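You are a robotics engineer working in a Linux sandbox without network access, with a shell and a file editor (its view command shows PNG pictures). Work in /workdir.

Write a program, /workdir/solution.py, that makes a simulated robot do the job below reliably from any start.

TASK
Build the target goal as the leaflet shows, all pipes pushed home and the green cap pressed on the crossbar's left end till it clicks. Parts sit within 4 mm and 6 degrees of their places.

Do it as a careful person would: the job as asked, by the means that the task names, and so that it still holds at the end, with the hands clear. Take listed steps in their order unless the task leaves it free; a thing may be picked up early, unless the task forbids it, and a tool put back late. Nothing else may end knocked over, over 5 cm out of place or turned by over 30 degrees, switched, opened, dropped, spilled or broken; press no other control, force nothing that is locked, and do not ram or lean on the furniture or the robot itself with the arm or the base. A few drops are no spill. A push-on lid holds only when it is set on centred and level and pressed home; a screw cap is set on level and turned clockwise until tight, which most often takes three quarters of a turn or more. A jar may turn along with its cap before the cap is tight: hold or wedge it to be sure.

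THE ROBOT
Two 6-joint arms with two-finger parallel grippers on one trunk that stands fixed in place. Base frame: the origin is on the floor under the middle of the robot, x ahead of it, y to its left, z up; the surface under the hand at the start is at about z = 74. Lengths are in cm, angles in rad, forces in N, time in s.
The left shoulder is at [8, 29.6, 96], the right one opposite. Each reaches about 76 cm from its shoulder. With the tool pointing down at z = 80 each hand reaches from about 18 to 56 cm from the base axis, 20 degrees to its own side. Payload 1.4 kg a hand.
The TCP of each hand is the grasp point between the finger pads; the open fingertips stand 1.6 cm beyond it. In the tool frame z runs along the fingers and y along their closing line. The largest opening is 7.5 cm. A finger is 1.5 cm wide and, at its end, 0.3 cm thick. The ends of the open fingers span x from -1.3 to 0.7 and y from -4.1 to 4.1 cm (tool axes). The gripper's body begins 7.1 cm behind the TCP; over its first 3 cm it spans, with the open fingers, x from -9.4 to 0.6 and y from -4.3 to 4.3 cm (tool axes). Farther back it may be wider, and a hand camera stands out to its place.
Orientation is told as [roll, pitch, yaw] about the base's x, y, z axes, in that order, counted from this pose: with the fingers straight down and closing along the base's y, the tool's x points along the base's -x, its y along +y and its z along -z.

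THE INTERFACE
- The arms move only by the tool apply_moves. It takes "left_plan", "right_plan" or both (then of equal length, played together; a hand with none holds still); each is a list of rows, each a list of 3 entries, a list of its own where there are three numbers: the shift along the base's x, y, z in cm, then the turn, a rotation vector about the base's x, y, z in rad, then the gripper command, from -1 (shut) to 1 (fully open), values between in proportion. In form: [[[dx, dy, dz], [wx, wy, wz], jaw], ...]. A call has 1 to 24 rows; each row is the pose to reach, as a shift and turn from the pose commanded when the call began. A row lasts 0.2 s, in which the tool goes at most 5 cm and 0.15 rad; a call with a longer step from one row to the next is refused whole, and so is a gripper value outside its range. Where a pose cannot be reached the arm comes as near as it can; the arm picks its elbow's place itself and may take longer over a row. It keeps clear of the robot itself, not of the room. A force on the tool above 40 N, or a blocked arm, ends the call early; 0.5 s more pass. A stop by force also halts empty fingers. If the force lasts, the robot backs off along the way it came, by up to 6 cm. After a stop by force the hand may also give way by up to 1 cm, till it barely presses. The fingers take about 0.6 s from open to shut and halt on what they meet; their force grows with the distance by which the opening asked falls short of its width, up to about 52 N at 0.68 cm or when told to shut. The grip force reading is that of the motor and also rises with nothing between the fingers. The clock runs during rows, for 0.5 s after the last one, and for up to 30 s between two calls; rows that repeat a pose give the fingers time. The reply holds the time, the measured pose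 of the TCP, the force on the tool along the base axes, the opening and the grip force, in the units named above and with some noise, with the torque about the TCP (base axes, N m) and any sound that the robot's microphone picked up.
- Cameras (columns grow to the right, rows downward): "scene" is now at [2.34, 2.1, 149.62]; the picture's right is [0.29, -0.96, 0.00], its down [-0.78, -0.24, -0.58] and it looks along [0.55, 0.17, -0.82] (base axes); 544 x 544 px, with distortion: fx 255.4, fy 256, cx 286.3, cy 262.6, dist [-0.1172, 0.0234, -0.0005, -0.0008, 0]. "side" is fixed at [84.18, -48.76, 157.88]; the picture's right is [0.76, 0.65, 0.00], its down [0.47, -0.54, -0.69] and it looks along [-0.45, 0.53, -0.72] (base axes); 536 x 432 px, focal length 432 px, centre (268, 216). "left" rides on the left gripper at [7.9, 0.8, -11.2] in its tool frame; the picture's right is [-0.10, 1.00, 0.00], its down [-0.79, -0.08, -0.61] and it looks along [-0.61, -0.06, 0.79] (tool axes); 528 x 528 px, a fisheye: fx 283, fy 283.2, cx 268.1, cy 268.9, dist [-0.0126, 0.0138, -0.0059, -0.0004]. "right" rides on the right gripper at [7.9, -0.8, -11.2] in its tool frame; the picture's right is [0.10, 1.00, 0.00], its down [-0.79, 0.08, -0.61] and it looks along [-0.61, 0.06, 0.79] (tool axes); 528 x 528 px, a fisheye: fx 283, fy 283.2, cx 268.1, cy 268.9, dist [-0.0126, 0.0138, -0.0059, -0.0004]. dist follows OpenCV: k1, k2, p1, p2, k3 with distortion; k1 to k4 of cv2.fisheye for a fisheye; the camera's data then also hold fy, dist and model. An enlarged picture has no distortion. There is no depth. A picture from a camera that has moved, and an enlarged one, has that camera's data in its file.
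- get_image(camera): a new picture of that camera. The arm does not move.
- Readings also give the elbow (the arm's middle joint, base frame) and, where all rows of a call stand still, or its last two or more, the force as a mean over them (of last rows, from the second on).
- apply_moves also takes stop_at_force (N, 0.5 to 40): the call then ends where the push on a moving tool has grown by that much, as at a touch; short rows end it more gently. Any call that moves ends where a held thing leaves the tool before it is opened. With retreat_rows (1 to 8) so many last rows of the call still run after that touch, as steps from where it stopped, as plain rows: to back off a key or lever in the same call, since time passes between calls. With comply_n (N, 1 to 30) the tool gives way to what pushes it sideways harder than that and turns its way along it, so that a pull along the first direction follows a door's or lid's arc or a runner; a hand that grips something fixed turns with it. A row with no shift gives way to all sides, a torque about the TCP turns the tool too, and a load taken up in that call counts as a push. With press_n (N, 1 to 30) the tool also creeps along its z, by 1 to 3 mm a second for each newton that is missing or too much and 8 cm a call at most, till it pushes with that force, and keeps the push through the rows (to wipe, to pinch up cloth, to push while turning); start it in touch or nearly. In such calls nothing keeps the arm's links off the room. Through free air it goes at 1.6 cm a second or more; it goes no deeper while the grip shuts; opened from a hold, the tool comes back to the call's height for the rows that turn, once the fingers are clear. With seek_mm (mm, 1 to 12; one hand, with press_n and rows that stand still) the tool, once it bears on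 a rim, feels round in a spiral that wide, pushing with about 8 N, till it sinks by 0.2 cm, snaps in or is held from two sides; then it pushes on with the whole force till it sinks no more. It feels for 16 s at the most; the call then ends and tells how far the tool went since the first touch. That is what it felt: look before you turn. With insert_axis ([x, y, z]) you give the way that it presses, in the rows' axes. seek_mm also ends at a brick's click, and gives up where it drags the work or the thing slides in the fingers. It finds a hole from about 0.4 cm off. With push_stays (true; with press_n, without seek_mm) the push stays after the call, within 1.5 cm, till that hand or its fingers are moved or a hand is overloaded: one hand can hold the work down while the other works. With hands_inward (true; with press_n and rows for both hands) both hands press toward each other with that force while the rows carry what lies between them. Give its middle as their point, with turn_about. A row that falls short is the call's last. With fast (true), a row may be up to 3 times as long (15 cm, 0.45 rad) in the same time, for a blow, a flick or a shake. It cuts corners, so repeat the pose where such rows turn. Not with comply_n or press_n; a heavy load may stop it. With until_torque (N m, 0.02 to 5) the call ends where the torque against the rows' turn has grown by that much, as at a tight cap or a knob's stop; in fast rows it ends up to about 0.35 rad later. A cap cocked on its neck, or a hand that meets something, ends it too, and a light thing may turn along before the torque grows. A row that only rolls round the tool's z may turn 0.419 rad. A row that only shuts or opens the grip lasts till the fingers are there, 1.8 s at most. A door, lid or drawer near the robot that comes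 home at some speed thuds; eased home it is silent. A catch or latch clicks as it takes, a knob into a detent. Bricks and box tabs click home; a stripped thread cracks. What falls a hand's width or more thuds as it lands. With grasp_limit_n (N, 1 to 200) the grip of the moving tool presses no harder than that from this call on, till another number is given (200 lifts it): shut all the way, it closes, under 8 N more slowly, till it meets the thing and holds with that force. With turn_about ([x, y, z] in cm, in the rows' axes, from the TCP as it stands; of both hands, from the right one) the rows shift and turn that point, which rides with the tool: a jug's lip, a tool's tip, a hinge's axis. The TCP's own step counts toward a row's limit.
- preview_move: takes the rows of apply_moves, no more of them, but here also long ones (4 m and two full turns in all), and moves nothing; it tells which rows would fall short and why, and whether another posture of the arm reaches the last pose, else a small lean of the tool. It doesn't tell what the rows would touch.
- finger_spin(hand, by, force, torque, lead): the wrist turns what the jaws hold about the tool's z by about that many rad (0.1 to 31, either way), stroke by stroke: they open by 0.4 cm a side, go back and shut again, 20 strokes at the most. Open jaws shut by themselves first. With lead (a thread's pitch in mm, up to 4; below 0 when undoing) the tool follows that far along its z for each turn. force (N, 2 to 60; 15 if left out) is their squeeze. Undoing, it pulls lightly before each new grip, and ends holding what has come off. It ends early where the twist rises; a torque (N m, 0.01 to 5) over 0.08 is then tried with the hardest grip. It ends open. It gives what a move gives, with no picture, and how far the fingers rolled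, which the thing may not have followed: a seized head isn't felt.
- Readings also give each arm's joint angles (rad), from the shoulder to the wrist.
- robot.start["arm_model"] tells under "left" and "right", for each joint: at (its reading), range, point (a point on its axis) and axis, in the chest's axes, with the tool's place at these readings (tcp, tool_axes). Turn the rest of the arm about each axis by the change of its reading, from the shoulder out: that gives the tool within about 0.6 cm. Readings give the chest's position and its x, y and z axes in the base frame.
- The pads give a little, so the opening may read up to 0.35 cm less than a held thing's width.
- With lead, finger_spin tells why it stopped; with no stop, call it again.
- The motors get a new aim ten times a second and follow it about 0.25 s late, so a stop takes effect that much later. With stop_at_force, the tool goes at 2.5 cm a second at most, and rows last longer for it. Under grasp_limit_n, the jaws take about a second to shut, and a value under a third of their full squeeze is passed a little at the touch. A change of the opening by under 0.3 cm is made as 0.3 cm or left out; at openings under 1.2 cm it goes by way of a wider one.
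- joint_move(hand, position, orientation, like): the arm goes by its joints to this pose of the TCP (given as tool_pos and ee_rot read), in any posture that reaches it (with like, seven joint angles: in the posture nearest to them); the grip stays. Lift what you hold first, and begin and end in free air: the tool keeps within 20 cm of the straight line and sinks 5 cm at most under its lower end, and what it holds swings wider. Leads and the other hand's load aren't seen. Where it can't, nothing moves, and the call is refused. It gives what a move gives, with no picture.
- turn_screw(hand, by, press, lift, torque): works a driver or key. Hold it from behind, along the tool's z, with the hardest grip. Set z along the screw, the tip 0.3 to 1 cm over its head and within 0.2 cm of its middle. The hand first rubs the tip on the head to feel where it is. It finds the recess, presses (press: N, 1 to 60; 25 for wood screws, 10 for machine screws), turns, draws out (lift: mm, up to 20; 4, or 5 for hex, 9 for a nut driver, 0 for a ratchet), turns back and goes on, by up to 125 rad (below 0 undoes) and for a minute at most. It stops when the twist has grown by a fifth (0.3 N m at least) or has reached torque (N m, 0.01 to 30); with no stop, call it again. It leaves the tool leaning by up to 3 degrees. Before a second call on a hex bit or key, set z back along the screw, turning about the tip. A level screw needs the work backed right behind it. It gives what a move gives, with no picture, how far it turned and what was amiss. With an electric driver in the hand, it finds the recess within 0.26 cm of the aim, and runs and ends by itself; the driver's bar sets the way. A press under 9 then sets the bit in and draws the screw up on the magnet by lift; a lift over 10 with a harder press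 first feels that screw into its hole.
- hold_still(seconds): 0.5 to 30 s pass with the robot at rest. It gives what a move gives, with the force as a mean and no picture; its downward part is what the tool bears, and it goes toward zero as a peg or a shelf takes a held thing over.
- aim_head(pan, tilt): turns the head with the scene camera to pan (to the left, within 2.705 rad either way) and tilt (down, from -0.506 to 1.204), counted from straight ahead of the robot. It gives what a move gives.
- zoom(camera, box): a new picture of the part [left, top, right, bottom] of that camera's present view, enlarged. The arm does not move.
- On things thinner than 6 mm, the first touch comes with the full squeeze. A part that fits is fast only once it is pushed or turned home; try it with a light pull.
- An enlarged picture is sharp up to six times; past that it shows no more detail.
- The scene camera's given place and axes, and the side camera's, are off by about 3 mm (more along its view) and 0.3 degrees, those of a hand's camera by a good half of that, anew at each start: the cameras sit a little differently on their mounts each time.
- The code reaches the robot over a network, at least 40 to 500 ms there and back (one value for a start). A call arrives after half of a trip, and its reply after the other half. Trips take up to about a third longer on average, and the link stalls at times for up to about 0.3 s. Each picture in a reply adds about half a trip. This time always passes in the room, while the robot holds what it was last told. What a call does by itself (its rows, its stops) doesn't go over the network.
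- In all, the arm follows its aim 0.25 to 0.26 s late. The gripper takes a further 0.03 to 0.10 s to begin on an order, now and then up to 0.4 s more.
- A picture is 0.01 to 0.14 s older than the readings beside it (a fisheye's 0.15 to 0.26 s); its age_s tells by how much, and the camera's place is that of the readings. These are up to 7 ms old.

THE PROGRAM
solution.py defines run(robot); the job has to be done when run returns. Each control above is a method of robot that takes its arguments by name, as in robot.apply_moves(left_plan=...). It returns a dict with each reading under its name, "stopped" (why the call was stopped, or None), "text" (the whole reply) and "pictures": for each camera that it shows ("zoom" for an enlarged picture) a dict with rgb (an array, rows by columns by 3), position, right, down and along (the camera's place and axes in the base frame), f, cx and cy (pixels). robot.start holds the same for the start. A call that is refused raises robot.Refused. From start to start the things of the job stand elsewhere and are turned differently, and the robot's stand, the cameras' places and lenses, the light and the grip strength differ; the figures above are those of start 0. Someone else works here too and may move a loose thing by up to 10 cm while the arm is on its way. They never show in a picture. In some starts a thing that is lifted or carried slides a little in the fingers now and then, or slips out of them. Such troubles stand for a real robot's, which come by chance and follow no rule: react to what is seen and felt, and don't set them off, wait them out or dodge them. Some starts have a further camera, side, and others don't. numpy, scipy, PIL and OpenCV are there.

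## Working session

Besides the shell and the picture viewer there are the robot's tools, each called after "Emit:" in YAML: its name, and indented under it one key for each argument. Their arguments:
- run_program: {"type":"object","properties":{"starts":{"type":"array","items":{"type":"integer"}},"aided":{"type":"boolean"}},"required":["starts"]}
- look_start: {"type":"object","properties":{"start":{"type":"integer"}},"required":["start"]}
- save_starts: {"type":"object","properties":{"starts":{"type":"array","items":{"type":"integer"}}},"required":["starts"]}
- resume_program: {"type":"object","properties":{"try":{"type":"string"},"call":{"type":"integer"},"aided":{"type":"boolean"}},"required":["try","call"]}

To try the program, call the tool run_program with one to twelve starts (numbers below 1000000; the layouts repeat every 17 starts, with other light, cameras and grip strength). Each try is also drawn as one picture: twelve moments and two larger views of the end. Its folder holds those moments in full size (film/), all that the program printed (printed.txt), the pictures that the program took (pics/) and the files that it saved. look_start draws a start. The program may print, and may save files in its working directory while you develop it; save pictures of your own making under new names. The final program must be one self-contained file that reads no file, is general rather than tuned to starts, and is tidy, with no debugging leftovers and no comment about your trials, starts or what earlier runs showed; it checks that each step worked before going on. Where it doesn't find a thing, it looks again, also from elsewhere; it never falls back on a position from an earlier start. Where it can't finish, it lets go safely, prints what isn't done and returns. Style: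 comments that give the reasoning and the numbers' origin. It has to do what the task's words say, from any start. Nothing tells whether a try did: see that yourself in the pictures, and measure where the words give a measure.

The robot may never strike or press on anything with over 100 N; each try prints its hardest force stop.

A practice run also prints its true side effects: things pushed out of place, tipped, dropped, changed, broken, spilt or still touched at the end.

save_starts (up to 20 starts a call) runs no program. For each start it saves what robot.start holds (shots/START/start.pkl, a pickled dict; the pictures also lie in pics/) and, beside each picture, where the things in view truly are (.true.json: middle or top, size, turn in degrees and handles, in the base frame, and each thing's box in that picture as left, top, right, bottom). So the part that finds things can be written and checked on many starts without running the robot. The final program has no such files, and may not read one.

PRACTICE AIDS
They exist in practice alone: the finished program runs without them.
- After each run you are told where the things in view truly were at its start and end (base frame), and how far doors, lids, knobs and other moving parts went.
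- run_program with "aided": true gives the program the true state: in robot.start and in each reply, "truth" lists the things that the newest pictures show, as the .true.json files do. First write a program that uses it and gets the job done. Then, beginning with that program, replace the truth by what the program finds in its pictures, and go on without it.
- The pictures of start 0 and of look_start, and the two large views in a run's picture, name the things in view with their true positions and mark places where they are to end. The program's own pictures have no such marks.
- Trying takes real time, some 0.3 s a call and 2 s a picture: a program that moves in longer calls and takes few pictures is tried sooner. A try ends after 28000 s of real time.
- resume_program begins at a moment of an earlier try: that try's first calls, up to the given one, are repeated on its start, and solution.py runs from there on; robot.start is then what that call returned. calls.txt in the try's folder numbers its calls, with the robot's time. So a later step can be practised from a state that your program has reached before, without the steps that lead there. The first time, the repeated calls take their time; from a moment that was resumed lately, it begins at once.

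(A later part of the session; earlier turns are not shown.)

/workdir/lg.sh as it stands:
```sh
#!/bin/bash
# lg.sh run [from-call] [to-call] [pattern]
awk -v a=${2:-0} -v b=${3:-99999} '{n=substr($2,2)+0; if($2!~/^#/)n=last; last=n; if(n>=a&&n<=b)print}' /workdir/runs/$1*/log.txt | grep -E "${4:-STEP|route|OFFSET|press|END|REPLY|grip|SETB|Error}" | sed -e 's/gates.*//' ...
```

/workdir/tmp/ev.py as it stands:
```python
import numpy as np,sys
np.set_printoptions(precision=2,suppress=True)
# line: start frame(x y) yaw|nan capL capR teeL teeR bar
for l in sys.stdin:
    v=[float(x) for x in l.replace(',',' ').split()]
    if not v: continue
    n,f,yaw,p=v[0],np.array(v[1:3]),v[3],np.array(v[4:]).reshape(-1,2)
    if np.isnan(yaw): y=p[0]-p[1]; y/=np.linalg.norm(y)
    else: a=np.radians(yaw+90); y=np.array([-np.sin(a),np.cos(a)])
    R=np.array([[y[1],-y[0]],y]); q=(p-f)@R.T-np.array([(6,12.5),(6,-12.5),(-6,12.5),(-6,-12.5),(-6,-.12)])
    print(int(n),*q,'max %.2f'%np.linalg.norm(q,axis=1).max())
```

```bash
cd /workdir; ls runs/038_start130/pics | wc -l; python3 tmp/ev.py <<'E'
119 54.5 10.5 nan 59.2 23.5 61.6 -1.5 47.3 22.3 49.6 -2.5 48.4 9.8
123 43.9 -10.4 nan 50.6 1.8 49.1 -23.2 38.4 2.5 37 -22.4 37.7 -10
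126 58.5 -6.1 nan 64.4 6.5 64.7 -18.5 52.4 6.2 52.7 -18.6 52.5 -6.6
127 44.8 -5.4 nan 51.9 6.5 49.7 -18.4 39.7 7.6 37.7 -17.3 38.7 -5
129 46 -6 nan 53.2 5.9 50.8 -19 41.3 7.1 38.8 -17.8 40 -5.5
132 40.5 -4.7 nan 49.1 6.2 43.6 -18.3 37.3 8.9 31.8 -15.6 34.5 -3.5
133 46.5 4.9 nan 54.3 16.3 50.6 -8.4 42.3 18.2 38.6 -6.5 40.4 5.8
135 54.8 -5.1 nan 60.6 7.5 61.1 -17.5 48.6 7.4 49 -17.7 48.8 -5.3
E
for d in runs/038*; do echo $d; grep -E "SETB|LOST|snap" $d/log.txt | grep -v "may still" | cut -c6-200; done; W=150 ./lg.sh 038_start130 725 845 "STEP|route|grip|SETB|LOST|REPLY|press|END|OFFSET|move"
```

```text
1082
119 [-0.08 -0.01] [-0.08 -0.12] [-0.04 -0.07] [-0.12  0.03] [-0.14  0.01] max 0.15
123 [-0.04  0.08] [-0.04  0.03] [-0.26  0.05] [-0.17  0.11] [-0.21  0.15] max 0.27
126 [0.05 0.03] [0.05 0.03] [ 0.05 -0.13] [0.05 0.07] [-0.01 -0.31] max 0.31
127 [ 0.03 -0.02] [ 0.03 -0.02] [-0.22  0.  ] [-0.03  0.02] [-0.11 -0.02] max 0.22
129 [0.03 0.04] [0.03 0.02] [0.06 0.09] [-0.03  0.06] [-0.02  0.04] max 0.11
132 [0.   0.02] [ 0.   -0.09] [-0.1   0.07] [-0.1  -0.04] [-0.12 -0.02] max 0.12
133 [ 0.03 -0.07] [ 0.03 -0.05] [-0.12  0.03] [-0.12  0.06] [-0.17  0.11] max 0.20
135 [ 0.05 -0.02] [ 0.05 -0.02] [0.05 0.12] [-0.05  0.02] [-0.    0.04] max 0.13
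runs/038_start119
#880   REPLY ['heard: snap'] None
runs/038_start123
#896   REPLY ['heard: snap'] None
runs/038_start126
#117 SETBACK something keeps the fingers from the short pipe
#275 SETBACK something keeps the fingers from the black cap
#1023   REPLY ['heard: snap'] None
runs/038_start127
#853   REPLY ['heard: snap'] None
runs/038_start129
#403 SETBACK the orange target does not go in
#682 SETBACK the fingers missed the tee
#688 LOST tee [ 39.21 -27.44  76.73]
#688 SETBACK the tee is not where it was
#802 SETBACK stopped in row 4 (right hand): the force on the tool passed its limit at 40 N (the readings are from after the stop); the commanded pose is now the measured one
#961   REPLY ['heard: snap'] None
runs/038_start130
#782 SETBACK the fingers missed the crossbar
#841 SETBACK the crossbar sticks
#918 SETBACK the crossbar does not go in
#951 SETBACK the crossbar sticks
#984 SETBACK the crossbar sticks
#1016 SETBACK the crossbar sticks
#1049 SETBACK the crossbar sticks
#1094 SETBACK the crossbar sticks
runs/038_start132
#875   REPLY ['heard: snap'] None
runs/038_start133
#907   REPLY ['heard: snap'] None
runs/038_start135
#209 LOST black cap [ 57.34 -27.7   75.38]
#209 SETBACK the black cap is not where it was
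#943   REPLY ['heard: snap'] None
#725 route tee [ 26.4 -28. 81.55] fit 1.2s
#727 move right 22 [ 36.75 -16.75 101.22] err [-0.19 -0.08 -0.07] dq [ 323 300 -1099 695 20 421] e [ 2 3 -1 9 3 2] F [-0. -0. -0.]
#730 move left 41 [ 26.69 -17.53 99.06] err [ 0.07 0.13 -0.15] dq [ 1519 947 655 -1355 470 -945] e [-2 -1 8 -6 -1 3] F [-0. 1. -0.]
#733 OFFSET [-0.29 -0.13 6.27] [-0.91 0.47 -0.37] 
#734 move right 13 [ 36.75 -16.78 98.62] err [-0.11 -0.06 -0.02] dq [ 0 -14 119 -112 0 -6] e [ 0 -5 7 -1 0 -5] F [ 0. -0. -0.]
#736 OFFSET [-0.25 -0.12 3.71] [-0.63 -0.02 0.32] 
#737 move right 3 [ 37.04 -16.66 97.99] err [-0.01 -0.04 0.13] dq [ 0 25 0 -12 0 4] e [ 0 -4 0 0 1 3] F [-1. 0. -0.]
#739 OFFSET [-0. -0. 3.02] [-0.83 0.53 -0.16] 
#740 move right 8 [ 36.8 -16.73 97.11] err [-0.16 -0.04 0.35] dq [ 0 -14 66 -63 0 0] e [ 0 -11 0 6 -1 0] F [0. 1. 1.]
#741 press 4 F [ 0. -0.1 1.4] [-0.14 -0.1 2.14] [-0.4 -0.26 -0.19] 2.86
#743 OFFSET [-0.09 -0.04 2.17] [-0.33 -0.35 -0.2 ] 
#744 press 4 F [0. 0.8 1.5] [-0.09 -0.04 2.17] [-0.33 -0.35 -0.2 ] 2.86
#745 press 8 F [0.3 0.3 4.5] [-0.13 -0.09 2.12] [-0.45 -0.28 -0.21] 2.86
#746 press 12 F [0.4 0.6 6.3] [-0.12 -0.1 1.68] [-0.59 -0.03 -0.17] 2.86
#747 press 16 F [ 0.2 0.5 10. ] [-0.11 -0.11 1.2 ] [-0.78 0.33 -0.17] 2.86
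#748 press 20 F [ 0.8 1.1 10.5] [-0.23 -0.19 0.04] [-1.17 1.07 -0.09] 2.86
#749 press 20 F [ 0.6 0.4 17.9] [-0.08 -0.12 -0.18] [-0.76 0.22 -0.08] 2.86
#750 press 24 F [ 0.3 0.3 21.6] [-0.23 -0.19 -0.42] [-0.9 0.35 -0.03] 2.86
#751 press 28 F [ 0.1 0.4 25.9] [-0.24 -0.2 -0.57] [-0.88 0.3 -0.03] 2.86
#752 press 7.0 F [ 0.1 0.1 11.8] [-0.02 -0.04 -0.15] [-0.41 -0.39 -0.07] 2.86
#753 press 0 F [-0.7 0.2 4. ] [-0.06 -0.05 -0.08] [-0.31 -0.36 -0.1 ] 2.86
#756 grip right (4.66,) 4.66 0.0
#757 move right 4 [ 36.88 -17.82 99.19] err [ 0.07 0.1 -0.11] dq [ -33 -18 -150 177 -3 -34] e [ 0 1 3 -6 -4 -4] F [ 1. 1. -0.]
#759 END [-0.01 0.01 -0.04] [-0.04 -0.09 -0.04]
#759 STEP 14 crossbar
#760 route crossbar [39.71 28.18 76.59] pick left at[ 0.1 0. 16.8] z[0.9 0. 0.5] x[ 0.5 0. -0.9] w2.1 3.1s
#762 move right 17 [ 23.5 -32.8 132.17] err [-0.22 -0.42 0.29] dq [-503 -798 -356 -90 256 1143] e [-35 0 -9 0 -13 -6] F [ 0. -0. 0.]
#764 move left 38 [37.56 28.01 80.47] err [-0.07 -0.07 0.02] dq [-1283 -163 578 164 -433 1009] e [ 8 0 -4 10 12 7] F [ 0. -0. 0.]
#766 move left 5 [39.75 28.2 76.46] err [-0.09 -0. -0.03] dq [ -16 206 -49 -161 -16 -17] e [3 0 2 1 6 2] F [ 0. -1. 0.]
#768 grip left (0, 200) 2.04 51.2
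#769 move left 6 [39.41 28.18 80.76] err [-0.32 0.01 -0.21] dq [ 0 -152 -49 201 0 0] e [ 1 1 7 1 0 -1] F [-1. 1. -2.]
#770 route crossbar [39.39 28.17 80.86] pass at[-0.7 0. 32.7] z[ 0.9 0. -0.5] x[-0.5 0. -0.9] w2.8 0.7s
#773 move left 42 [31.34 -4.66 91.38] err [-0.16 0.02 -0.28] dq [1023 152 -662 585 190 -899] e [ 1 8 -4 7 -4 16] F [-1. 0. -1.]
#775 move right 22 [ 29.61 -23.22 89.65] err [-0.23 0.15 0.03] dq [-195 883 1112 -254 -772 1117] e [ 6 -5 2 8 6 0] F [0. 1. 0.]
#778 move right 5 [ 29.58 -19.94 86.74] err [-0.32 -0.08 -0.01] dq [ 133 32 113 -284 -52 186] e [-9 0 8 8 -3 -9] F [-0. 1. -0.]
#780 move right 1 [ 29.85 -19.91 86.74] err [-0.08 -0.11 0.05] dq [ 13 -1 -5 -14 2 17] e [-6 -1 0 7 0 -7] F [ 0. -0. -0.]
#782 grip right (0, 200) 2.04 51.0
#782 SETBACK the fingers missed the crossbar
#783 grip left (0, 200) 2.04 50.9
#784 grip right (3.84,) 3.84 0.0
#785 move right 4 [ 29.63 -23.43 89.84] err [-0.05 -0.07 0.2 ] dq [-139 -27 -113 281 45 -192] e [ -4 -11 2 5 1 -2] F [0. 0. 0.]
#786 route crossbar [31.29 -4.56 91.5 ] pass at[-0. 0. 23.2] z[-1. 0. -0.] x[-0. 0. 1.] w2.1 0.8s
#788 move right 22 [ 23.64 -32.58 131.82] err [-0.09 -0.21 -0.04] dq [ 241 -871 -1110 244 797 -1107] e [-48 -1 -1 3 -41 -6] F [0. 0. 0.]
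#790 move left 31 [ 41.51 1.42 109.24] err [ 0.16 -0.04 -0.47] dq [ -780 -179 76 -554 -1216 1966] e [ 2 5 3 3 12 -3] F [-0. -0. -1.]
#792 move right 26 [ 46.03 -4.38 108.6 ] err [-0.23 0.32 0.08] dq [ 513 674 1071 -1923 -916 -1467] e [ 9 -3 0 2 2 7] F [-1. 1. 0.]
#795 move right 1 [ 46.22 -4.59 108.47] err [-0.07 0.01 -0.14] dq [-12 8 -13 11 -7 -13] e [ 2 -3 4 5 5 -5] F [-0. 1. -0.]
#796 move right 5 [ 47.48 -0.47 108.13] err [-0.12 -0.16 -0.38] dq [ 102 104 -112 -6 98 15] e [-2 -1 13 -7 -1 7] F [-0. 0. -1.]
#798 move right 1 [ 47.41 -0.27 108.84] err [-0.04 -0.1 0.39] dq [ 0 9 -13 -6 -25 -1] e [-1 -9 0 4 2 -4] F [ 0. -0. -0.]
#800 move right 1 [ 47.58 -0.2 108.21] err [ 0.09 -0.05 -0.24] dq [ 1 10 -2 -3 -3 6] e [-1 4 2 0 3 -2] F [0. 0. 1.]
#802 grip right (0, 200) 2.04 51.4
#803 grip left (3.84,) 3.84 0.0
#804 move left 4 [ 40.57 5.5 110.61] err [ 0.01 -0.17 0.17] dq [-101 -71 13 145 -86 -102] e [ 4 2 -5 -5 -2 7] F [-1. -0. -0.]
#807 move left 20 [ 23.27 32.95 131.32] err [-0.21 0.03 0.05] dq [ -373 -748 -572 958 1066 -1039] e [-11 -1 -7 8 -9 -2] F [0. 1. 0.]
#807 route crossbar [ 41.22 1.57 109.21] fit 0.2s
#809 move right 27 [ 34.72 -45.81 94.45] err [-0.19 0.23 -0.67] dq [-1055 -656 618 618 410 -446] e [-2 9 1 20 -8 -4] F [ 1. 1. -0.]
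#812 move left 27 [33.75 -6.1 96.46] err [0.13 0.05 0.26] dq [ 1203 718 888 -1067 615 1610] e [ 0 -1 -9 10 9 -2] F [-1. -1. 0.]
#816 OFFSET [ 0.05 -0.63 23.38] [ 0.09 -0.79 0. ] 
#817 move right 16 [ 35.23 -43.43 94.75] err [-0.35 -0.07 -0.38] dq [120 -53 0 27 82 67] e [-7 -3 1 21 1 -3] F [0. 1. 1.]
#820 OFFSET [ 0.04 -0.24 21.02] [ 0.39 -0.14 0. ] 
#821 move right 6 [ 35.36 -42.64 94.78] err [-0.21 -0.08 -0.33] dq [ 46 -17 0 0 32 23] e [-7 3 2 9 -3 -6] F [1. 1. 0.]
#824 OFFSET [ 0. -0.19 20.27] [ 0.3 0.29 -0. ] 
#825 move right 3 [ 35.41 -42.35 95.05] err [-0.07 0.09 -0.06] dq [ 16 -12 0 0 16 11] e [ 0 -3 0 7 -3 2] F [ 0. 0. -0.]
#828 OFFSET [ 0.06 0.05 19.89] [ 0.25 0.1 -0. ] 
#829 move right 7 [ 34.92 -41.88 95.04] err [-0.24 -0.36 -0.04] dq [ 38 -31 0 40 34 15] e [-9 -4 0 5 8 7] F [ 0. 1. -1.]
#832 OFFSET [-0.07 0.02 19.58] [ 0.2 -0.74 0. ] 
#833 move right 2 [ 35.05 -41.56 95.01] err [-0.07 -0.13 -0.04] dq [17 0 0 0 2 0] e [ 1 0 0 0 10 9] F [-0. 0. -1.]
#836 OFFSET [ 0.05 -0.07 19.58] [ 0.18 0.12 -0. ] 
#837 move right 5 [ 34.69 -41.44 95.11] err [-0.07 -0.35 0.09] dq [ 23 -26 0 33 21 9] e [-8 0 0 -6 7 7] F [ 1. -0. 0.]
#840 OFFSET [ 0.03 0.06 19.31] [ 0.13 -1.27 0. ] 
#841 move right 6 [ 35.19 -39.77 95.74] err [-0.21 -1.23 0.62] dq [166 -21 13 -12 117 86] e [-10 -7 -4 -6 55 -18] F [-2. -4. -0.]
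#841 SETBACK the crossbar sticks
#842 grip right (0, 200) 2.04 50.9
#845 move right 6 [ 32.89 -42.69 94.71] err [-0.3 0.09 -0.45] dq [-174 -39 29 22 -110 -62] e [ 0 1 -3 28 4 -3] F [ 2. -0. 0.]
```

```bash
cd /workdir && ls && wc -l src/* && ls -d */ && ls runs 2>/dev/null | tail -20
```

```text
build.sh
capstate.py
dev.py
devtail.py
dimfit.py
dry.py
dry.sh
ed.py
exp
fin.py
hist.py
lg.sh
mont.py
pics
plot.py
replay.py
resume.txt
runs
shots
solution.py
src
start0
tmp
   248 src/10_geometry.py
   194 src/20_parts.py
   166 src/30_belief.py
   393 src/40_vision.py
    86 src/45_kinematics.py
   215 src/50_arm.py
   218 src/60_room.py
   355 src/70_plan.py
   651 src/80_job.py
  2526 total
exp/
pics/
runs/
shots/
src/
start0/
tmp/
034_start78
035_start78
036_start103
036_start104
036_start105
036_start107
036_start108
036_start111
036_start114
036_start117
037_start117
038_start119
038_start123
038_start126
038_start127
038_start129
038_start130
038_start132
038_start133
038_start135
```

```bash
cd /workdir && cat src/80_job.py
```

```text
# ======================================================================================
# Handling the parts.
# ======================================================================================

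TRIES = 8                    # for each step
FIRM, LIGHT = 32, 4          # N for push fits (they take up to about 25) and for loose ones


class Seat:
    """Where a part belongs. It goes in along its own -z and takes `force` N to go home.

    `mouths` lists for each opening or pipe end that it meets: the host, the point of the host,
    and the point of the part that arrives there when `depth` cm are still to go. `play` is how
    far off it may arrive. `halfway` is a seat on its way in, where it rests for a new grasp."""

    def __init__(self, frame, mouths, depth, force, play, axes=np.eye(3), hands=("left", "right"), halfway=None):
        self.frame, self.axes, self.hands, self.halfway = frame, axes, hands, halfway
        self.depth, self.force, self.play = depth, force, play
        self.hosts, self.points, tips = zip(*mouths)
        self.tips = np.array(tips, float)
        self.entry = depth + np.ptp(self.tips[:, 2])     # the way to go at the very first mouth

    @property
    def mouths(self):
        return np.array([apply(host.pose, point) for host, point in zip(self.hosts, self.points)])

    @property
    def pose(self):
        R, mouths = self.frame.pose[:3, :3] @ self.axes, self.mouths
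        R = rot(swing(R @ (self.tips[-1] - self.tips[0]), mouths[-1] - mouths[0])) @ R
        return pose(mouths.mean(axis=0), R) @ shift(-self.tips.mean(axis=0) - self.depth * Z)

    @property
    def lift(self):
        return self.pose[:3, 2] * (self.entry + 2.5)

    def offset(self, part):
        """The part's shift and turn from its place, in the seat's axes."""
        T = inv(self.pose) @ part.pose
        return T[:3, 3], swing(Z, T[:3, 2]) if part.round else rotvec(T[:3, :3])

    def height(self, part):
        return self.offset(part)[0][2]

    def engages(self, part, lead=-0.2):
        """Whether the part is past the first mouth, or less than `lead` short of it."""
        place, tilt = self.offset(part)
        return part.known and -2 < place[2] < self.entry + lead and norm(place[:2]) < 3 and norm(tilt) < 0.2

    def bears(self, part):
        """Whether the part is in far enough to be let go; a push fit grips after about 0.5 cm."""
        enough = min(self.depth - 0.7, np.inf if self.force == FIRM else 1.5)
        return self.engages(part) and (self.halfway or self).height(part) < enough

    def tie(self, part):
        """Takes in that a fitted part runs through its mouths, and that a push fit keeps its depth."""
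        ways, inside = self.pose[:3, :3].T, self.depth
        if self.force < FIRM:
            ways, inside = ways[:2], inside - self.height(part)
        for host, point, tip in zip(self.hosts, self.points, self.tips):
            for way in ways @ host.pose[:3, :3]:
                part.pin([tip + inside * Z], host, way, way @ point, self.play)

    def in_line(self, part, height, aside=(0, 0)):
        """The part's pose when it is lined up and has this far to go."""
        goal = self.pose @ shift((*aside, height))
        if part.round:
            goal[:3, :3] = rot(swing(part.pose[:3, 2], goal[:3, 2])) @ part.pose[:3, :3]
        return goal


class Worker(Planner):
    seat = None              # the one that is being filled
    trouble = None           # what went wrong in the last try

    def review(self, view):
        """Checks in a view from the head that things are where they were."""
        for part, result in self.orient(view, self.known).items():
            if result.share <= FITS and part.parent is None and self.in_sight(view, part) > 0.6:
                if self.measure(part, ["scene"]).share <= FITS:
                    part.lose()

    def survey(self):
        """Looks over the whole table with the head's camera for whatever is missing."""
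        for arm in self.arms:
            self.park(arm)
        tiles = [self.snap("scene", [(45, y, TRAY)], 35) for y in (38, 0, -38)]
        for view in tiles:
            self.review(view)
        if not self.leaflet.known:       # its drawings could be taken for parts
            self.search(self.leaflet, [self.snap("scene")], 0.5)
        self.search_all(self.pieces, tiles)

    def overlook(self, arm, point, avoid):
        """Looks at a stretch of the table from a hand, which also teaches the arm's errors."""
        if self.face(arm, point, avoid, lowest=89):
            self.orient(self.snap(arm.name), self.known)
            if not all(part.known for part in self.pieces):
                distance = norm(point - arm.camera.pose[:3, 3])
                self.search_all(self.pieces, [self.snap(arm.name, [point], 0.48 * distance)])

    def find(self, parts):
        """Makes sure that these parts are known: looks from the head, then from the hands."""
        if not all(part.known for part in self.pieces):
            self.survey()
        spots = [np.array([x, y, TRAY]) for x in (30, 55) for y in (48, 24, 1, -1, -24, -48)]
        for part in parts:
            last = part.centre
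            for spot in sorted(spots, key=lambda spot: norm(spot - last)):
                if not part.known:
                    arm = self.left if spot[1] > 0 else self.right
                    self.park(self.other(arm))
                    self.overlook(arm, spot, spot - self.scene.pose[:3, 3])
            if not part.known:
                raise Setback(f"the {part.name} is nowhere to be seen")

    def check_grip(self, arm):
        """Measures how a part sits in the fingers, between which it may have slid or swung."""
        if not arm.holds():
            raise Setback(f"the {arm.part.name} has slipped out")
        arm.part.unsettle(0.5)
        self.locate([self.snap(arm.name)], arm.part)

    def measure(self, part, cameras):
        """Looks at the whole of a part, and returns its Fit."""
        part.unsettle(0.5)
        return self.locate([self.snap(name, apply(part.pose, part.skin), 3.5) for name in cameras], part)

    def tell_ends(self, cap, arm):
        """A cap's outline is the same either way round, but its bore is about half as bright as the
        rim around it, whereas its dome is nearly even."""
        view = self.snap(arm.name, [cap.centre], 5)
        sight = unit(apply(inv(cap.pose), view.eye) - cap.middle)
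        dome_expected = sight[2] > 0
        rings = np.array([apply(cap.pose, dome_expected * CAP_HEIGHT * Z + r * ROUND[:, :3, 0]) for r in (0.85, 1.28)])
        seen = self.visible(arm.camera, rings[1], [cap])
        if abs(sight[2]) > 0.33 and seen.mean() > 0.5:
            darker = np.median(np.subtract(*sample(view.shades["black"], view.pixels(rings[:, seen]))))
            if (darker > 0.28) if dome_expected else (darker < 0.12):
                cap.relabel(turn(Y * np.pi, cap.middle))
                raise Setback(f"the {cap.name} is the other way round")

    def reach(self, arm, part, grasp):
        """Brings the open fingers around a part."""
        part.tried.append(grasp.tool)
        arm.jaw = min(grasp.width + FINGER_ROOM, FULL_OPENING)
        self.travel(arm, arm.posture_for(backed(part.pose @ grasp.tool)))
        # Without the giver's view, an error between the hands would be taken for a shift in its fingers.
        cameras = [arm.name, part.holder.name] if part.holder else [arm.name]
        for attempt in range(5):
            result = self.measure(part, cameras[:1] if attempt else cameras)
            if result.share < ABSENT and not (attempt or part.parent):
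                part.lose()
                raise Setback(f"the {part.name} is not where it was")
            if "cap" in part.name and part.was_lost and result.share > FITS:
                self.tell_ends(part, arm)
            tool = part.pose @ grasp.tool
            if part.parent is None:          # keep the fingertips off the table
                lowest = apply(tool, fingers_skin(round(arm.jaw, 1)))[:, 2].min()
                tool = shift(Z * max(self.floor(part) + 0.25 - lowest, 0)) @ tool
            distance, angle = gap(arm.hand.pose, tool)
            if distance < 0.12 + 0.06 * attempt and angle < 2 * DEG:
                return
            if distance * attempt > 2.4 and part.holder:     # one hand is only pushing the other away
                break
            if not attempt and gap(arm.hand.pose, backed(tool))[0] > 0.5:
                self.glide(arm, backed(tool))
            self.glide(arm, tool, 1.0)
        if gap(arm.hand.pose, tool)[0] > 0.8:
            raise Setback(f"something keeps the fingers from the {part.name}")

    def close(self, arm, part, grasp):
        self.grip(arm, 0, part.kind.squeeze)
        arm.width, arm.anchor = grasp.width, arm.motors
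        if not arm.holds():
            if part.hints:       # something else may have been taken for it
                part.lose()
            raise Setback(f"the fingers missed the {part.name}")
        part.attach(arm.hand)
        part.holder, arm.part = arm, part
        part.hints, part.refuted = [], []
        if part.fitted:          # the goal holds it, and the hand gives way
            part.loosen(0.1, 0)
            return
        # The closing fingers centre the part and square it up between their pads.
        part.loosen((0.05, 0.3, 0.05), np.array([2, 0.7, 2]) * DEG, arm.hand.pose)
        marks = apply(grasp.tool, [(0, 0, 0), (3, 0, 0), (0, 0, 3)])
        part.pin(marks * Z if part.round else marks, arm.hand, Y, 0, 0.06)
        part.as_grasped = part.value

    def let_go(self, arm):
        """Opens the fingers and draws the hand back, as far as the joints allow."""
        part, arm.part = arm.part, None
        if part and part.holder is arm:
            part.holder = None
            part.attach(self.frame if part.fitted else None)
        self.grip(arm, arm.opening + FINGER_ROOM)
        ways = [backed(arm.hand.pose, share * STANDOFF) for share in (1, 0.75, 0.5)]
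        self.glide(arm, max(ways, key=lambda T: min(arm.leeway(arm.posture_for(T)), 0.03)))

    def pick(self, part, arm, grasp, twin):
        self.park(self.other(arm))
        part.relabel(twin)
        self.reach(arm, part, grasp)
        self.close(arm, part, grasp)
        self.glide(arm, shift(self.lift(part)) @ arm.hand.pose, 0.8)
        self.check_grip(arm)

    def hand_over(self, part, posture, grasp, twin):
        giver, taker = part.holder, self.other(part.holder)
        self.park(taker)
        self.travel(giver, posture)
        part.relabel(twin)
        self.reach(taker, part, grasp)
        self.close(taker, part, grasp)
        self.let_go(giver)
        self.check_grip(taker)
        self.park(giver)

    def put(self, part, spot):
        arm = part.holder
        self.travel(arm, arm.posture_for(shift(3 * Z) @ spot @ inv(part.value)))
        self.check_grip(arm)
        self.glide(arm, spot @ inv(part.value), 0.5)
        self.let_go(arm)

    def bring(self, part, seat):
        """Gets a part into a hand that can fit it."""
        for _ in range(8):
            action, *details = self.route(part, seat)
            if action == "fit":
                return part.relabel(inv(details[0]))
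            {"pick": self.pick, "pass": self.hand_over, "put": self.put}[action](part, *details)
        raise Setback(f"no grasp of the {part.name} suits its place")

    def steer(self, part, goal, lever, slant):
        """Makes a small move of a held part. Each joint that moves adds its scatter, so only
        those are used that are worth it. A turn counts like the shift that it gives at `lever`;
        an error along the goal's z counts less, and `slant` skews that direction."""
        arm, T = part.holder, part.pose
        weights = np.diag([1, 1, 0.3, lever, lever, 0.5 if part.round else lever])
        weights[:2, 2] = -slant
        weights = weights @ np.kron(np.eye(2), goal[:3, :3].T)
        J = weights @ arm.twists(arm.q, T[:3, 3])
        miss = weights @ np.r_[goal[:3, 3] - T[:3, 3], rotvec(goal[:3, :3] @ T[:3, :3].T)]
        options = []
        for used in itertools.product((0, 1), repeat=6):
            K = J * used
            step = np.linalg.solve(K.T @ K + 0.3 * np.eye(6), K.T @ miss)
            options.append((np.sum((miss - K @ step) ** 2) + np.sum((K * SCATTER) ** 2) / 2, tuple(step)))
        _, step = min(options[1:])
        step = np.clip(step, np.minimum(arm.low + 0.04 - arm.q, 0), np.maximum(arm.high - 0.04 - arm.q, 0))
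        self.follow(arm, np.linspace(arm.q, arm.q + step, int(norm(step * LEVERS) / 0.4) + 2)[1:])

    def watch(self, part, seat, cameras):
        """Looks at a held part and the mouths of its seat; tells whether both were made out."""
        goal = [other for other in self.known if other.fitted]
        for other in goal[1:]:
            other.unsettle(0.3)
        stretch = np.outer((-2, np.clip(seat.height(part) - seat.depth + 1.5, 4, 7)), seat.pose[:3, 2])
        views = [self.snap(name, mouth + stretch, 2.5) for name, mouth in itertools.product(cameras, seat.mouths)]
        around = [item for view in views for item in self.orient(view, goal).items()]
        hosts = [item for item in around if item[0] in seat.hosts] or around     # the part may hide them
        result = overall(self.refit(views, [part], part.unsettle).values())
        return result.points and result.share > FITS and any(seen.share > FITS for _, seen in hosts)

    @staticmethod
    def sweep(part, seat, force):
        """The bodies of an arm that has a part home, and where its command lies when it pushes.
        The robot refuses a command that would bring the arms together, even if it is only a push."""
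        arm = part.holder
        home = arm.posture_for(seat.in_line(part, 0) @ inv(part.value))
        way, at = -seat.pose[:3, 2], seat.pose[:3, 3]
        strain = min(force, arm.strength(home, way, at)) * arm.strain(home, way, at)
        return [body for share in (0, 0.5, 1) for body in arm.bodies(home + share * strain)]

    def post_helper(self, part, seat, force):
        """Sends the other hand to watch the seat; returns the names of the cameras to use."""
        arm, helper, mouth = part.holder, self.other(part.holder), seat.mouths[0]
        if helper.part:
            return [arm.name, "scene"]
        if helper is self.right:
            mouth = seat.mouths[-1]
        # A hand doesn't see the far end of the crossbar that it holds.
        cameras = [arm.name, "scene"] if part.name == "crossbar" else [arm.name]
        sights = [mouth - self.cameras[name].pose[:3, 3] for name in cameras]
        if not self.face(helper, mouth, sights, self.sweep(part, seat, force)):
            self.park(helper)
            return [arm.name, "scene"]
        self.orient(self.snap(helper.name), self.known)
        return cameras + [helper.name]

    def enter(self, part, seat, cameras):
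        """Lines a held part up just short of a mouth and puts it in."""
< truncated lines 295-366 >
...gainst the direction `away`."""
        obstacles, home = self.obstacles(skip=[part]), shift(-to_go * away) @ part.pose
        options = [(*self.stance(arm, part, grasp, home, (to_go + 0.5) * away, obstacles, 0, 0.07, push), arm, grasp)
                   for arm in arms for grasp in self.useful_grasps(part)]
        # A grasp near the outer end leaves the most room, also for the other hand.
        _, twin, arm, grasp = min(options, key=lambda o: o[0] - 0.1 * apply(home, o[3].tool[:3, 3] * Z) @ away)
        if twin is None:
            raise Setback(f"no hand can hold the {part.name}")
        if not self.other(arm).part:
            self.park(self.other(arm))
        grasp = grasp._replace(tool=twin @ grasp.tool)
        self.reach(arm, part, grasp)
        self.close(arm, part, grasp)

    def inspect(self, part, seat, cameras):
        """Checks that a part that has been let go sits in its place, well within 4 mm and 6 degrees."""
        # Its end was hard to see between the fingers, so its depth is measured anew.
        part.loosen((0.1, 0.1, 0.3 + abs(seat.height(part)) / 2), 1 * DEG, seat.pose)
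        if self.measure(part, cameras).share < ABSENT:
            part.lose()
            raise Setback(f"the {part.name} is not where it was put")
        place, tilt = seat.offset(part)
        # A target that has tipped against the side of its slot is worth one more try.
        most_tilt = 2.7 if "target" in part.name and not self.setbacks else 5
        if place[2] > 0.25 or norm(place[:2]) > 0.45 or norm(tilt) > most_tilt * DEG:
            raise Setback(f"the {part.name} is not home")

    def insert(self, part, seat):
        """Takes a part from wherever it is, perhaps half way in, as far into a seat as it goes freely.
        Returns the names of the cameras that show it there."""
        axis, host = seat.pose[:3, 2], seat.hosts[0]
        if not seat.engages(part):
            self.bring(part, seat)
        elif not part.holder:
            hands = [arm for arm in self.arms if arm.name in seat.hands]
            self.take_hold(part, hands, axis, seat.force, max(seat.height(part), 0))
        arm = part.holder
        if not seat.engages(part):
            if not host.holder:
                self.park(self.other(arm))
            # In a new posture the hand may be 2 cm off, so it stops farther out if it can.
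            tool = shift(seat.lift) @ seat.pose @ inv(part.value)
            far, near = arm.posture_for(shift(1.5 * axis) @ tool), arm.posture_for(tool)
            self.travel(arm, far if arm.leeway(far) > 0.05 else near)
        # The crossbar slides freely in the tees, so the other hand holds it against the cap.
        if host.name == "crossbar" and not host.holder:
            self.take_hold(host, [self.other(arm)], -axis, seat.force)
        for other in self.known:
            if other.parent is self.frame:
                other.unsettle()
        self.check_grip(arm)
        cameras = self.post_helper(part, seat, LIGHT)
        if seat.height(part) > seat.depth - 0.2:
            self.enter(part, seat, cameras)
        if seat.force < FIRM:
            self.slide(part, seat, 0)
        return cameras

    def install(self, part, seat):
        """Takes a part all the way home, and checks that it stays there."""
        if seat.halfway and not seat.engages(part):
            self.insert(part, seat.halfway)
            if not seat.bears(part):
                raise Setback(f"the {part.name} sticks")
            self.let_go(part.holder)
        cameras = self.insert(part, seat)
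        arm, helper, host = part.holder, self.other(part.holder), seat.hosts[0]
        if self.clearance(helper, helper.q[None], helper.jaw, self.sweep(part, seat, seat.force))[0, 0] < 1.8:
            cameras = self.post_helper(part, seat, seat.force)
        if seat.force:
            self.push_home(part, seat, FIRM if host.holder or self.setbacks else 0)
        arm.hand.loosen(0.1, 0.3 * DEG)
        self.measure(part, cameras)
        if not seat.bears(part) or host.holder and not self.clicked:
            raise Setback(f"the {part.name} does not go home")
        self.let_go(arm)
        self.inspect(part, seat, cameras)
        part.fitted, part.seat = True, seat
        part.attach(self.frame)
        if host.holder:
            self.let_go(host.holder)

    def lean(self, top):
        """How far the part on top of a post is from standing over the post's socket."""
        place = apply(inv(self.frame.pose), top.centre) - 0.06 * X     # it looks that much farther back than it is
        return self.frame.pose[:3, :2] @ (place[:2] - np.sign(place[:2]) * (HALF_DEPTH, HALF_WIDTH))

    def gauge(self, arms=()):
        """Measures the whole goal anew. The head sees it from the front. Each of these hands first
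        goes to see it from its own side, and from far enough to see a post from top to bottom."""
        goal, middle = [part for part in self.known if part.fitted], self.frame.centre + 8 * Z
        flanks = {arm: apply(self.frame.pose, (-2, arm.side * HALF_WIDTH, 12)) for arm in self.arms}
        for arm in arms:
            if self.face(arm, flanks[arm], self.frame.pose[:3, 0], lowest=84, nearest=30):
                self.orient(self.snap(arm.name), self.known)
        for part in goal[1:]:
            part.loosen((0.1, 0.1, 0.02), 1 * DEG, shift((*part.centre[:2], TABLE + SOCKET_FLOOR)))
        for part in goal[1:]:
            part.seat.tie(part)
        self.orient(self.snap("scene", [middle], 20), goal)
        for arm in self.arms:
            arm.hand.loosen(0.2, 0.5 * DEG)      # an arm bends when it pulls
            self.orient(self.snap(arm.name, [flanks[arm]], 13), goal)

    def ease(self, top):
        """Sets a post upright by a pull that grows till it moves. It also bears down on the post,
        or else the light goal would slide or tip first."""
        self.take_hold(top, self.arms, Z, push=0)
        top.attach(self.frame)
        arm, pull, frame_at = top.holder, np.zeros(3), self.frame.centre

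        def strain():
            self.send({arm: [arm.aim(arm.anchor) + arm.strain(arm.q, pull - 6 * Z, top.centre)] * 2})

        strain()
        self.gauge([self.other(arm)])
        for _ in range(8):
            if norm(self.lean(top)) < 0.1 or norm(pull) > 10 or norm(self.frame.centre - frame_at) > 0.5:
                break
            # The readings tell when to pause. Play and bending show in them too, so the cameras decide.
            upright = arm.hand.pose[:3, 3] - self.lean(top)
            for _ in range(8):
                to_go = (upright - arm.hand.pose[:3, 3]) * (1, 1, 0)
                if norm(to_go) > 0.05:
                    pull += 0.3 * unit(to_go)
                    strain()
            self.gauge()
        self.let_go(arm)

    def straighten(self):
        """A post can lean by 3 degrees in its socket and stays as it was last pushed, which may take
        its top over 4 mm from its place. Setting one right may move another, so all are checked again."""
        self.gauge(self.arms)
        top = max(self.fitted("black cap") + self.fitted("tee"), key=lambda top: norm(self.lean(top)))
        if norm(self.lean(top)) > 0.16 + 0.02 * self.setbacks:
            self.ease(top)
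            raise Setback(f"the post under a {top.name} may still lean")

    def withdraw(self, part, seat):
        """Draws a held part back from a seat that it didn't go into, as far as the arm can."""
        if self.measure(part, [part.holder.name, "scene"]).share < ABSENT:
            part.rewind()
            self.measure(part, [part.holder.name, "scene"])
        with contextlib.suppress(Setback):
            self.slide(part, seat, seat.entry + 2.5)
        if "cap" in part.name and part.was_lost:     # its ends look alike, so it may be the other one
            part.relabel(turn(Y * np.pi, part.middle))

    def recover(self):
        """After a setback: notes what has slipped out, and gets both arms free to move."""
        seat = self.seat
        for arm in self.arms:
            if arm.part:
                self.grip(arm, 0, arm.part.kind.squeeze)      # this also ends any push
        for arm in self.arms:
            part = arm.part
            if part and part.holder is arm and not part.fitted:
                if not arm.holds():
                    part.lose()
                    part.hints.append(seat.pose)
                elif not seat.bears(part):
                    if seat.engages(part, 2):
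                        self.withdraw(part, seat)
                    continue
            if arm.jaw == 0:
                self.let_go(arm)

    def persist(self, action, *details):
        """Carries out one step, trying again after each setback; tells whether it worked."""
        self.clicked = False
        for self.setbacks in range(TRIES):
            try:
                if self.trouble:
                    self.recover()
                action(*details)
                self.trouble = None
                return True
            except (Setback, self.robot.Refused, ValueError) as trouble:     # the last from a degenerate fit
                self.trouble = str(trouble) or "a call was refused"
        print("A step keeps failing:", self.trouble)
        return False

    def add(self, name, seat):
        """Looks whether things have been moved, and fits the nearest part of that name."""
        self.seat = seat
        like = [part for part in self.parts if part.name == name and not part.fitted]
        self.review(self.snap("scene", [part.centre for part in self.pieces], 10))
        self.find([self.frame] + like)
        self.install(min(like, key=lambda part: (not part.holder, norm(part.centre - seat.mouths[0]))), seat)

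    def prepare(self):
        """Finds all parts, and lets each hand see them from two sides."""
        self.read(self.robot.aim_head(pan=0.0, tilt=1.0))
        self.snap("scene")
        self.find(self.pieces)
        for arm in self.arms:
            self.orient(self.snap(arm.name), self.known)
            for aside, avoid in ((0, X), (27, Y)):
                self.overlook(arm, self.frame.centre + arm.side * aside * Y + 3 * Z, avoid)
            self.park(arm)
        self.find(self.pieces)

    def fitted(self, name):
        """The parts of that name on the goal, from left to right."""
        return sorted((p for p in self.parts if p.name == name and p.fitted), key=lambda p: -p.centre[1])

    def steps(self):
        """The leaflet's steps in order: yields a part's name and its seat."""
        frame, fitted, origin = self.frame, self.fitted, np.zeros(3)

        def sockets(name, x):
            for y in (HALF_WIDTH, -HALF_WIDTH):
                yield name, Seat(frame, [(frame, (x, y, SOCKET_TOP), origin)], SOCKET_TOP - SOCKET_FLOOR, FIRM, 0.08)

        def posts(name, host, length, depth, force, play):
            for pipe in fitted(host):
                yield name, Seat(frame, [(pipe, length * Z, origin)], depth, force, play)

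        yield from sockets("short pipe", HALF_DEPTH)
        tops = [(pipe, SHORT * Z, y * Y) for pipe, y in zip(fitted("short pipe"), (HALF_WIDTH, -HALF_WIDTH))]
        yield "net", Seat(frame, tops, SOCKET_FLOOR + SHORT - SOCKET_TOP, LIGHT, 0.12)
        yield from posts("black cap", "short pipe", SHORT, CAP_DEPTH, FIRM, 0.08)
        # The tall target goes in last, as it would be in the way of the hand.
        for colour, y in (("yellow", SLOT_PITCH), ("orange", -SLOT_PITCH), ("blue", 0)):
            yield colour + " target", Seat(frame, [(frame, (SLOT_X, y, SLOT_TOP), origin)], SLOT_TOP - PLATE, 8, 0.06)
        yield from sockets("long pipe", -HALF_DEPTH)
        yield from posts("pad", "long pipe", LONG, SOCKET_FLOOR + LONG - SOCKET_TOP, LIGHT, 0.12)
        yield from posts("tee", "long pipe", LONG, TEE_DEPTH, FIRM, 0.08)
        # No one grasp spans the crossbar's whole way, so it is let go where it balances in the right tee.
        # It is never pushed, as that would tip the posts.
        (left, right), mouth, along = fitted("tee"), (0, -TEE_HALF, TEE_AXIS), rot(X * np.pi / 2)
        halfway = Seat(frame, [(right, mouth, origin)], BAR_BALANCE + TEE_HALF, 0, 0.12, along, ["right"])
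        barrels = [(left, mouth, origin), (right, mouth, 2 * HALF_WIDTH * Z)]
        yield "crossbar", Seat(frame, barrels, BAR_SHAFT - 2 * HALF_WIDTH, 0, 0.12, along, ["right"], halfway)
        free_end = (fitted("crossbar")[0], origin, origin)
        yield "green cap", Seat(frame, [free_end], CAP_DEPTH, FIRM, 0.08, along.T, ["left"])

    def assemble(self):
        """Carries out all steps, and tells whether they worked. A black cap that has been moved in
        among the targets may be out of reach till they are gone; nothing is built on it, so it can wait."""
        put_off = []
        for name, seat in self.steps():
            if not self.persist(self.add, name, seat):
                if name != "black cap" or any(arm.part for arm in self.arms):
                    return False
                put_off.append((name, seat))
        return all(self.persist(self.add, *step) for step in put_off)

    def set_down(self, part):
        """Lays a held part on a free spot of the table, if need be just as it hangs in the hand."""
        arm, obstacles = part.holder, self.obstacles(skip=[part])
        held = Grasp(inv(part.value), arm.width, 0)
        hanging = [pose(R=tool_axes(0, pitch)) @ part.value for pitch in (0, 0.5)]
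        self.park(self.other(arm))
        for rest in part.kind.rests + hanging:
            for spot in self.free_spots(part, rest):
                _, twin = self.stance(arm, part, held, spot, 3 * Z, obstacles, TABLE, 0.07)
                if twin is not None:
                    return self.put(part, spot @ twin)
        raise Setback(f"no place to set the {part.name} down")

    def stand_back(self):
        """Empties both hands and draws them back."""
        for arm in self.arms:
            if arm.part:
                self.set_down(arm.part)
        for arm in self.arms:
            self.park(arm)

    def missing(self):
        """The names of the parts that were never fitted, or that the head no longer sees on the goal."""
        view = self.snap("scene", [self.frame.centre + 8 * Z], 22)
        results = self.orient(view, self.known)
        gone = [part for part, result in results.items() if result.share < ABSENT and self.in_sight(view, part) > 0.6]
        return [part.name for part in self.pieces if not part.fitted or part in gone]


def run(robot):
    worker = Worker(robot)
    done = worker.persist(worker.prepare) and worker.assemble() and worker.persist(worker.straighten)
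    if not worker.persist(worker.stand_back):
        print("The hands may not be clear.")
    if missing := worker.missing():
        print("Not fitted:", ", ".join(missing))
    elif done:
        print("The goal is built, and the green cap has clicked.")
```

```bash
cd /workdir && sed -n 292,370p src/80_job.py
```

```text
    def enter(self, part, seat, cameras):
        """Lines a held part up just short of a mouth and puts it in."""
        arm = part.holder
        lever = max(4.0, norm(seat.tips, axis=1).max())
        pokes = 0
        for attempt in range(16):
            if not self.watch(part, seat, cameras):
                part.rewind()
                if not self.watch(part, seat, cameras):
                    raise Setback(f"the {part.name} cannot be made out at its place")
            place, tilt = seat.offset(part)
            height = place[2] - seat.depth
            # A push fit takes only 0.1 to 0.4 cm freely.
            if height < (-0.1 if pokes > 1 and seat.force == FIRM else -0.2) and norm(place[:2]) < 0.3:
                return
            # The surest way in is an arc of one shoulder joint alone, aimed through the mouth,
            # unless the part already runs in another mouth.
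            arcs = arm.twists(arm.q, part.pose[:3, 3])[:3, :2].T @ seat.pose[:3, :3]
            arc = max(arcs, key=lambda way: abs(unit(way)[2]))
            slant = arc[:2] / arc[2] if norm(arc[:2]) < 0.8 * abs(arc[2]) and not seat.halfway else np.zeros(2)
            # If it keeps landing on the rim the pictures mislead, so it feels round in a spiral.
            aside = 0.08 * np.sqrt(max(pokes - 1, 0)) * rot(2.4 * pokes * Z)[:2, 0]
            misses = (place + np.cross(tilt, seat.tips))[:, :2] - slant * height - aside
            error = max(norm(misses, axis=1).max() / seat.play, norm(tilt) / (2 * DEG))
            ready = height < 0.8 and error < 1 + attempt / 8
            aim = -0.6 if ready else max(0.35, height / 3)
            self.steer(part, seat.in_line(part, seat.depth + aim, slant * aim + aside), lever, slant)
            pokes += ready
            if ready and seat.force and seat.height(part) > seat.depth - 0.4:
                self.press(part, seat, LIGHT)
        raise Setback(f"the {part.name} does not go in")

    def press(self, part, seat, force):
        """Leans on a held part with a force along its seat, and keeps it in line."""
        arm = part.holder
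        q = arm.posture_for(seat.in_line(part, seat.height(part)) @ inv(part.value))
        push, at = -force * seat.pose[:3, 2], part.pose[:3, 3]
        commands = {arm: arm.aim(arm.motors_for(q, arm.slack)) + arm.strain(q, push, at)}
        if backer := seat.hosts[0].holder:
            commands[backer] = backer.aim(backer.anchor) + backer.strain(backer.q, -push, at)
        self.send({a: [*np.linspace(a.command, goal, 4)[1:], goal, goal] for a, goal in commands.items()})

    def slide(self, part, seat, until):
        """Moves a loosely fitting part along its seat, a short way at a time, unless it is stopped."""
        for _ in range(14):
            goal = np.clip(until, seat.height(part) - 3, seat.height(part) + 3)
            self.glide(part.holder, seat.in_line(part, goal) @ inv(part.value), 0.6)
            if goal == until or abs(seat.height(part) - goal) > 1:
                return

    def push_home(self, part, seat, least):
        """Raises the push whenever the part stops, till it stands at its full depth under well
        more than it took to move it, and eases off again."""
        way, at = seat.pose[:3, 2], seat.pose[:3, 3]
        strength = min(arm.strength(arm.q, way, at) for arm in self.arms if arm.part)
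        force, moved_at, most = 4, 4, min(seat.force, strength)
        for _ in range(30):
            before = seat.height(part)
            self.press(part, seat, force)
            # At full strength the links bend by about 1.3 cm, which the readings take for depth.
            to_go = seat.height(part) + 1.3 * force / strength
            if self.clicked:
                break
            if before - seat.height(part) > 0.5 and before > -0.3:
                moved_at = force
            elif force >= most or to_go < 0.3 and force >= max(moved_at + 8, least):
                break
            else:
                force = min(force + 4, most)
        self.press(part, seat, force / 4)
        self.press(part, seat, 0)

    def take_hold(self, part, arms, away, push, to_go=0.0):
        """Grips a part that is on the goal, ready to push it so far against the direction `away`."""
        obstacles, home = self.obstacles(skip=[part]), shift(-to_go * away) @ part.pose
        options = [(*self.stance(arm, part, grasp, home, (to_go + 0.5) * away, obstacles, 0, 0.07, push), arm, grasp)
                   for arm in arms for grasp in self.useful_grasps(part)]
        # A grasp near the outer end leaves the most room, also for the other hand.
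```

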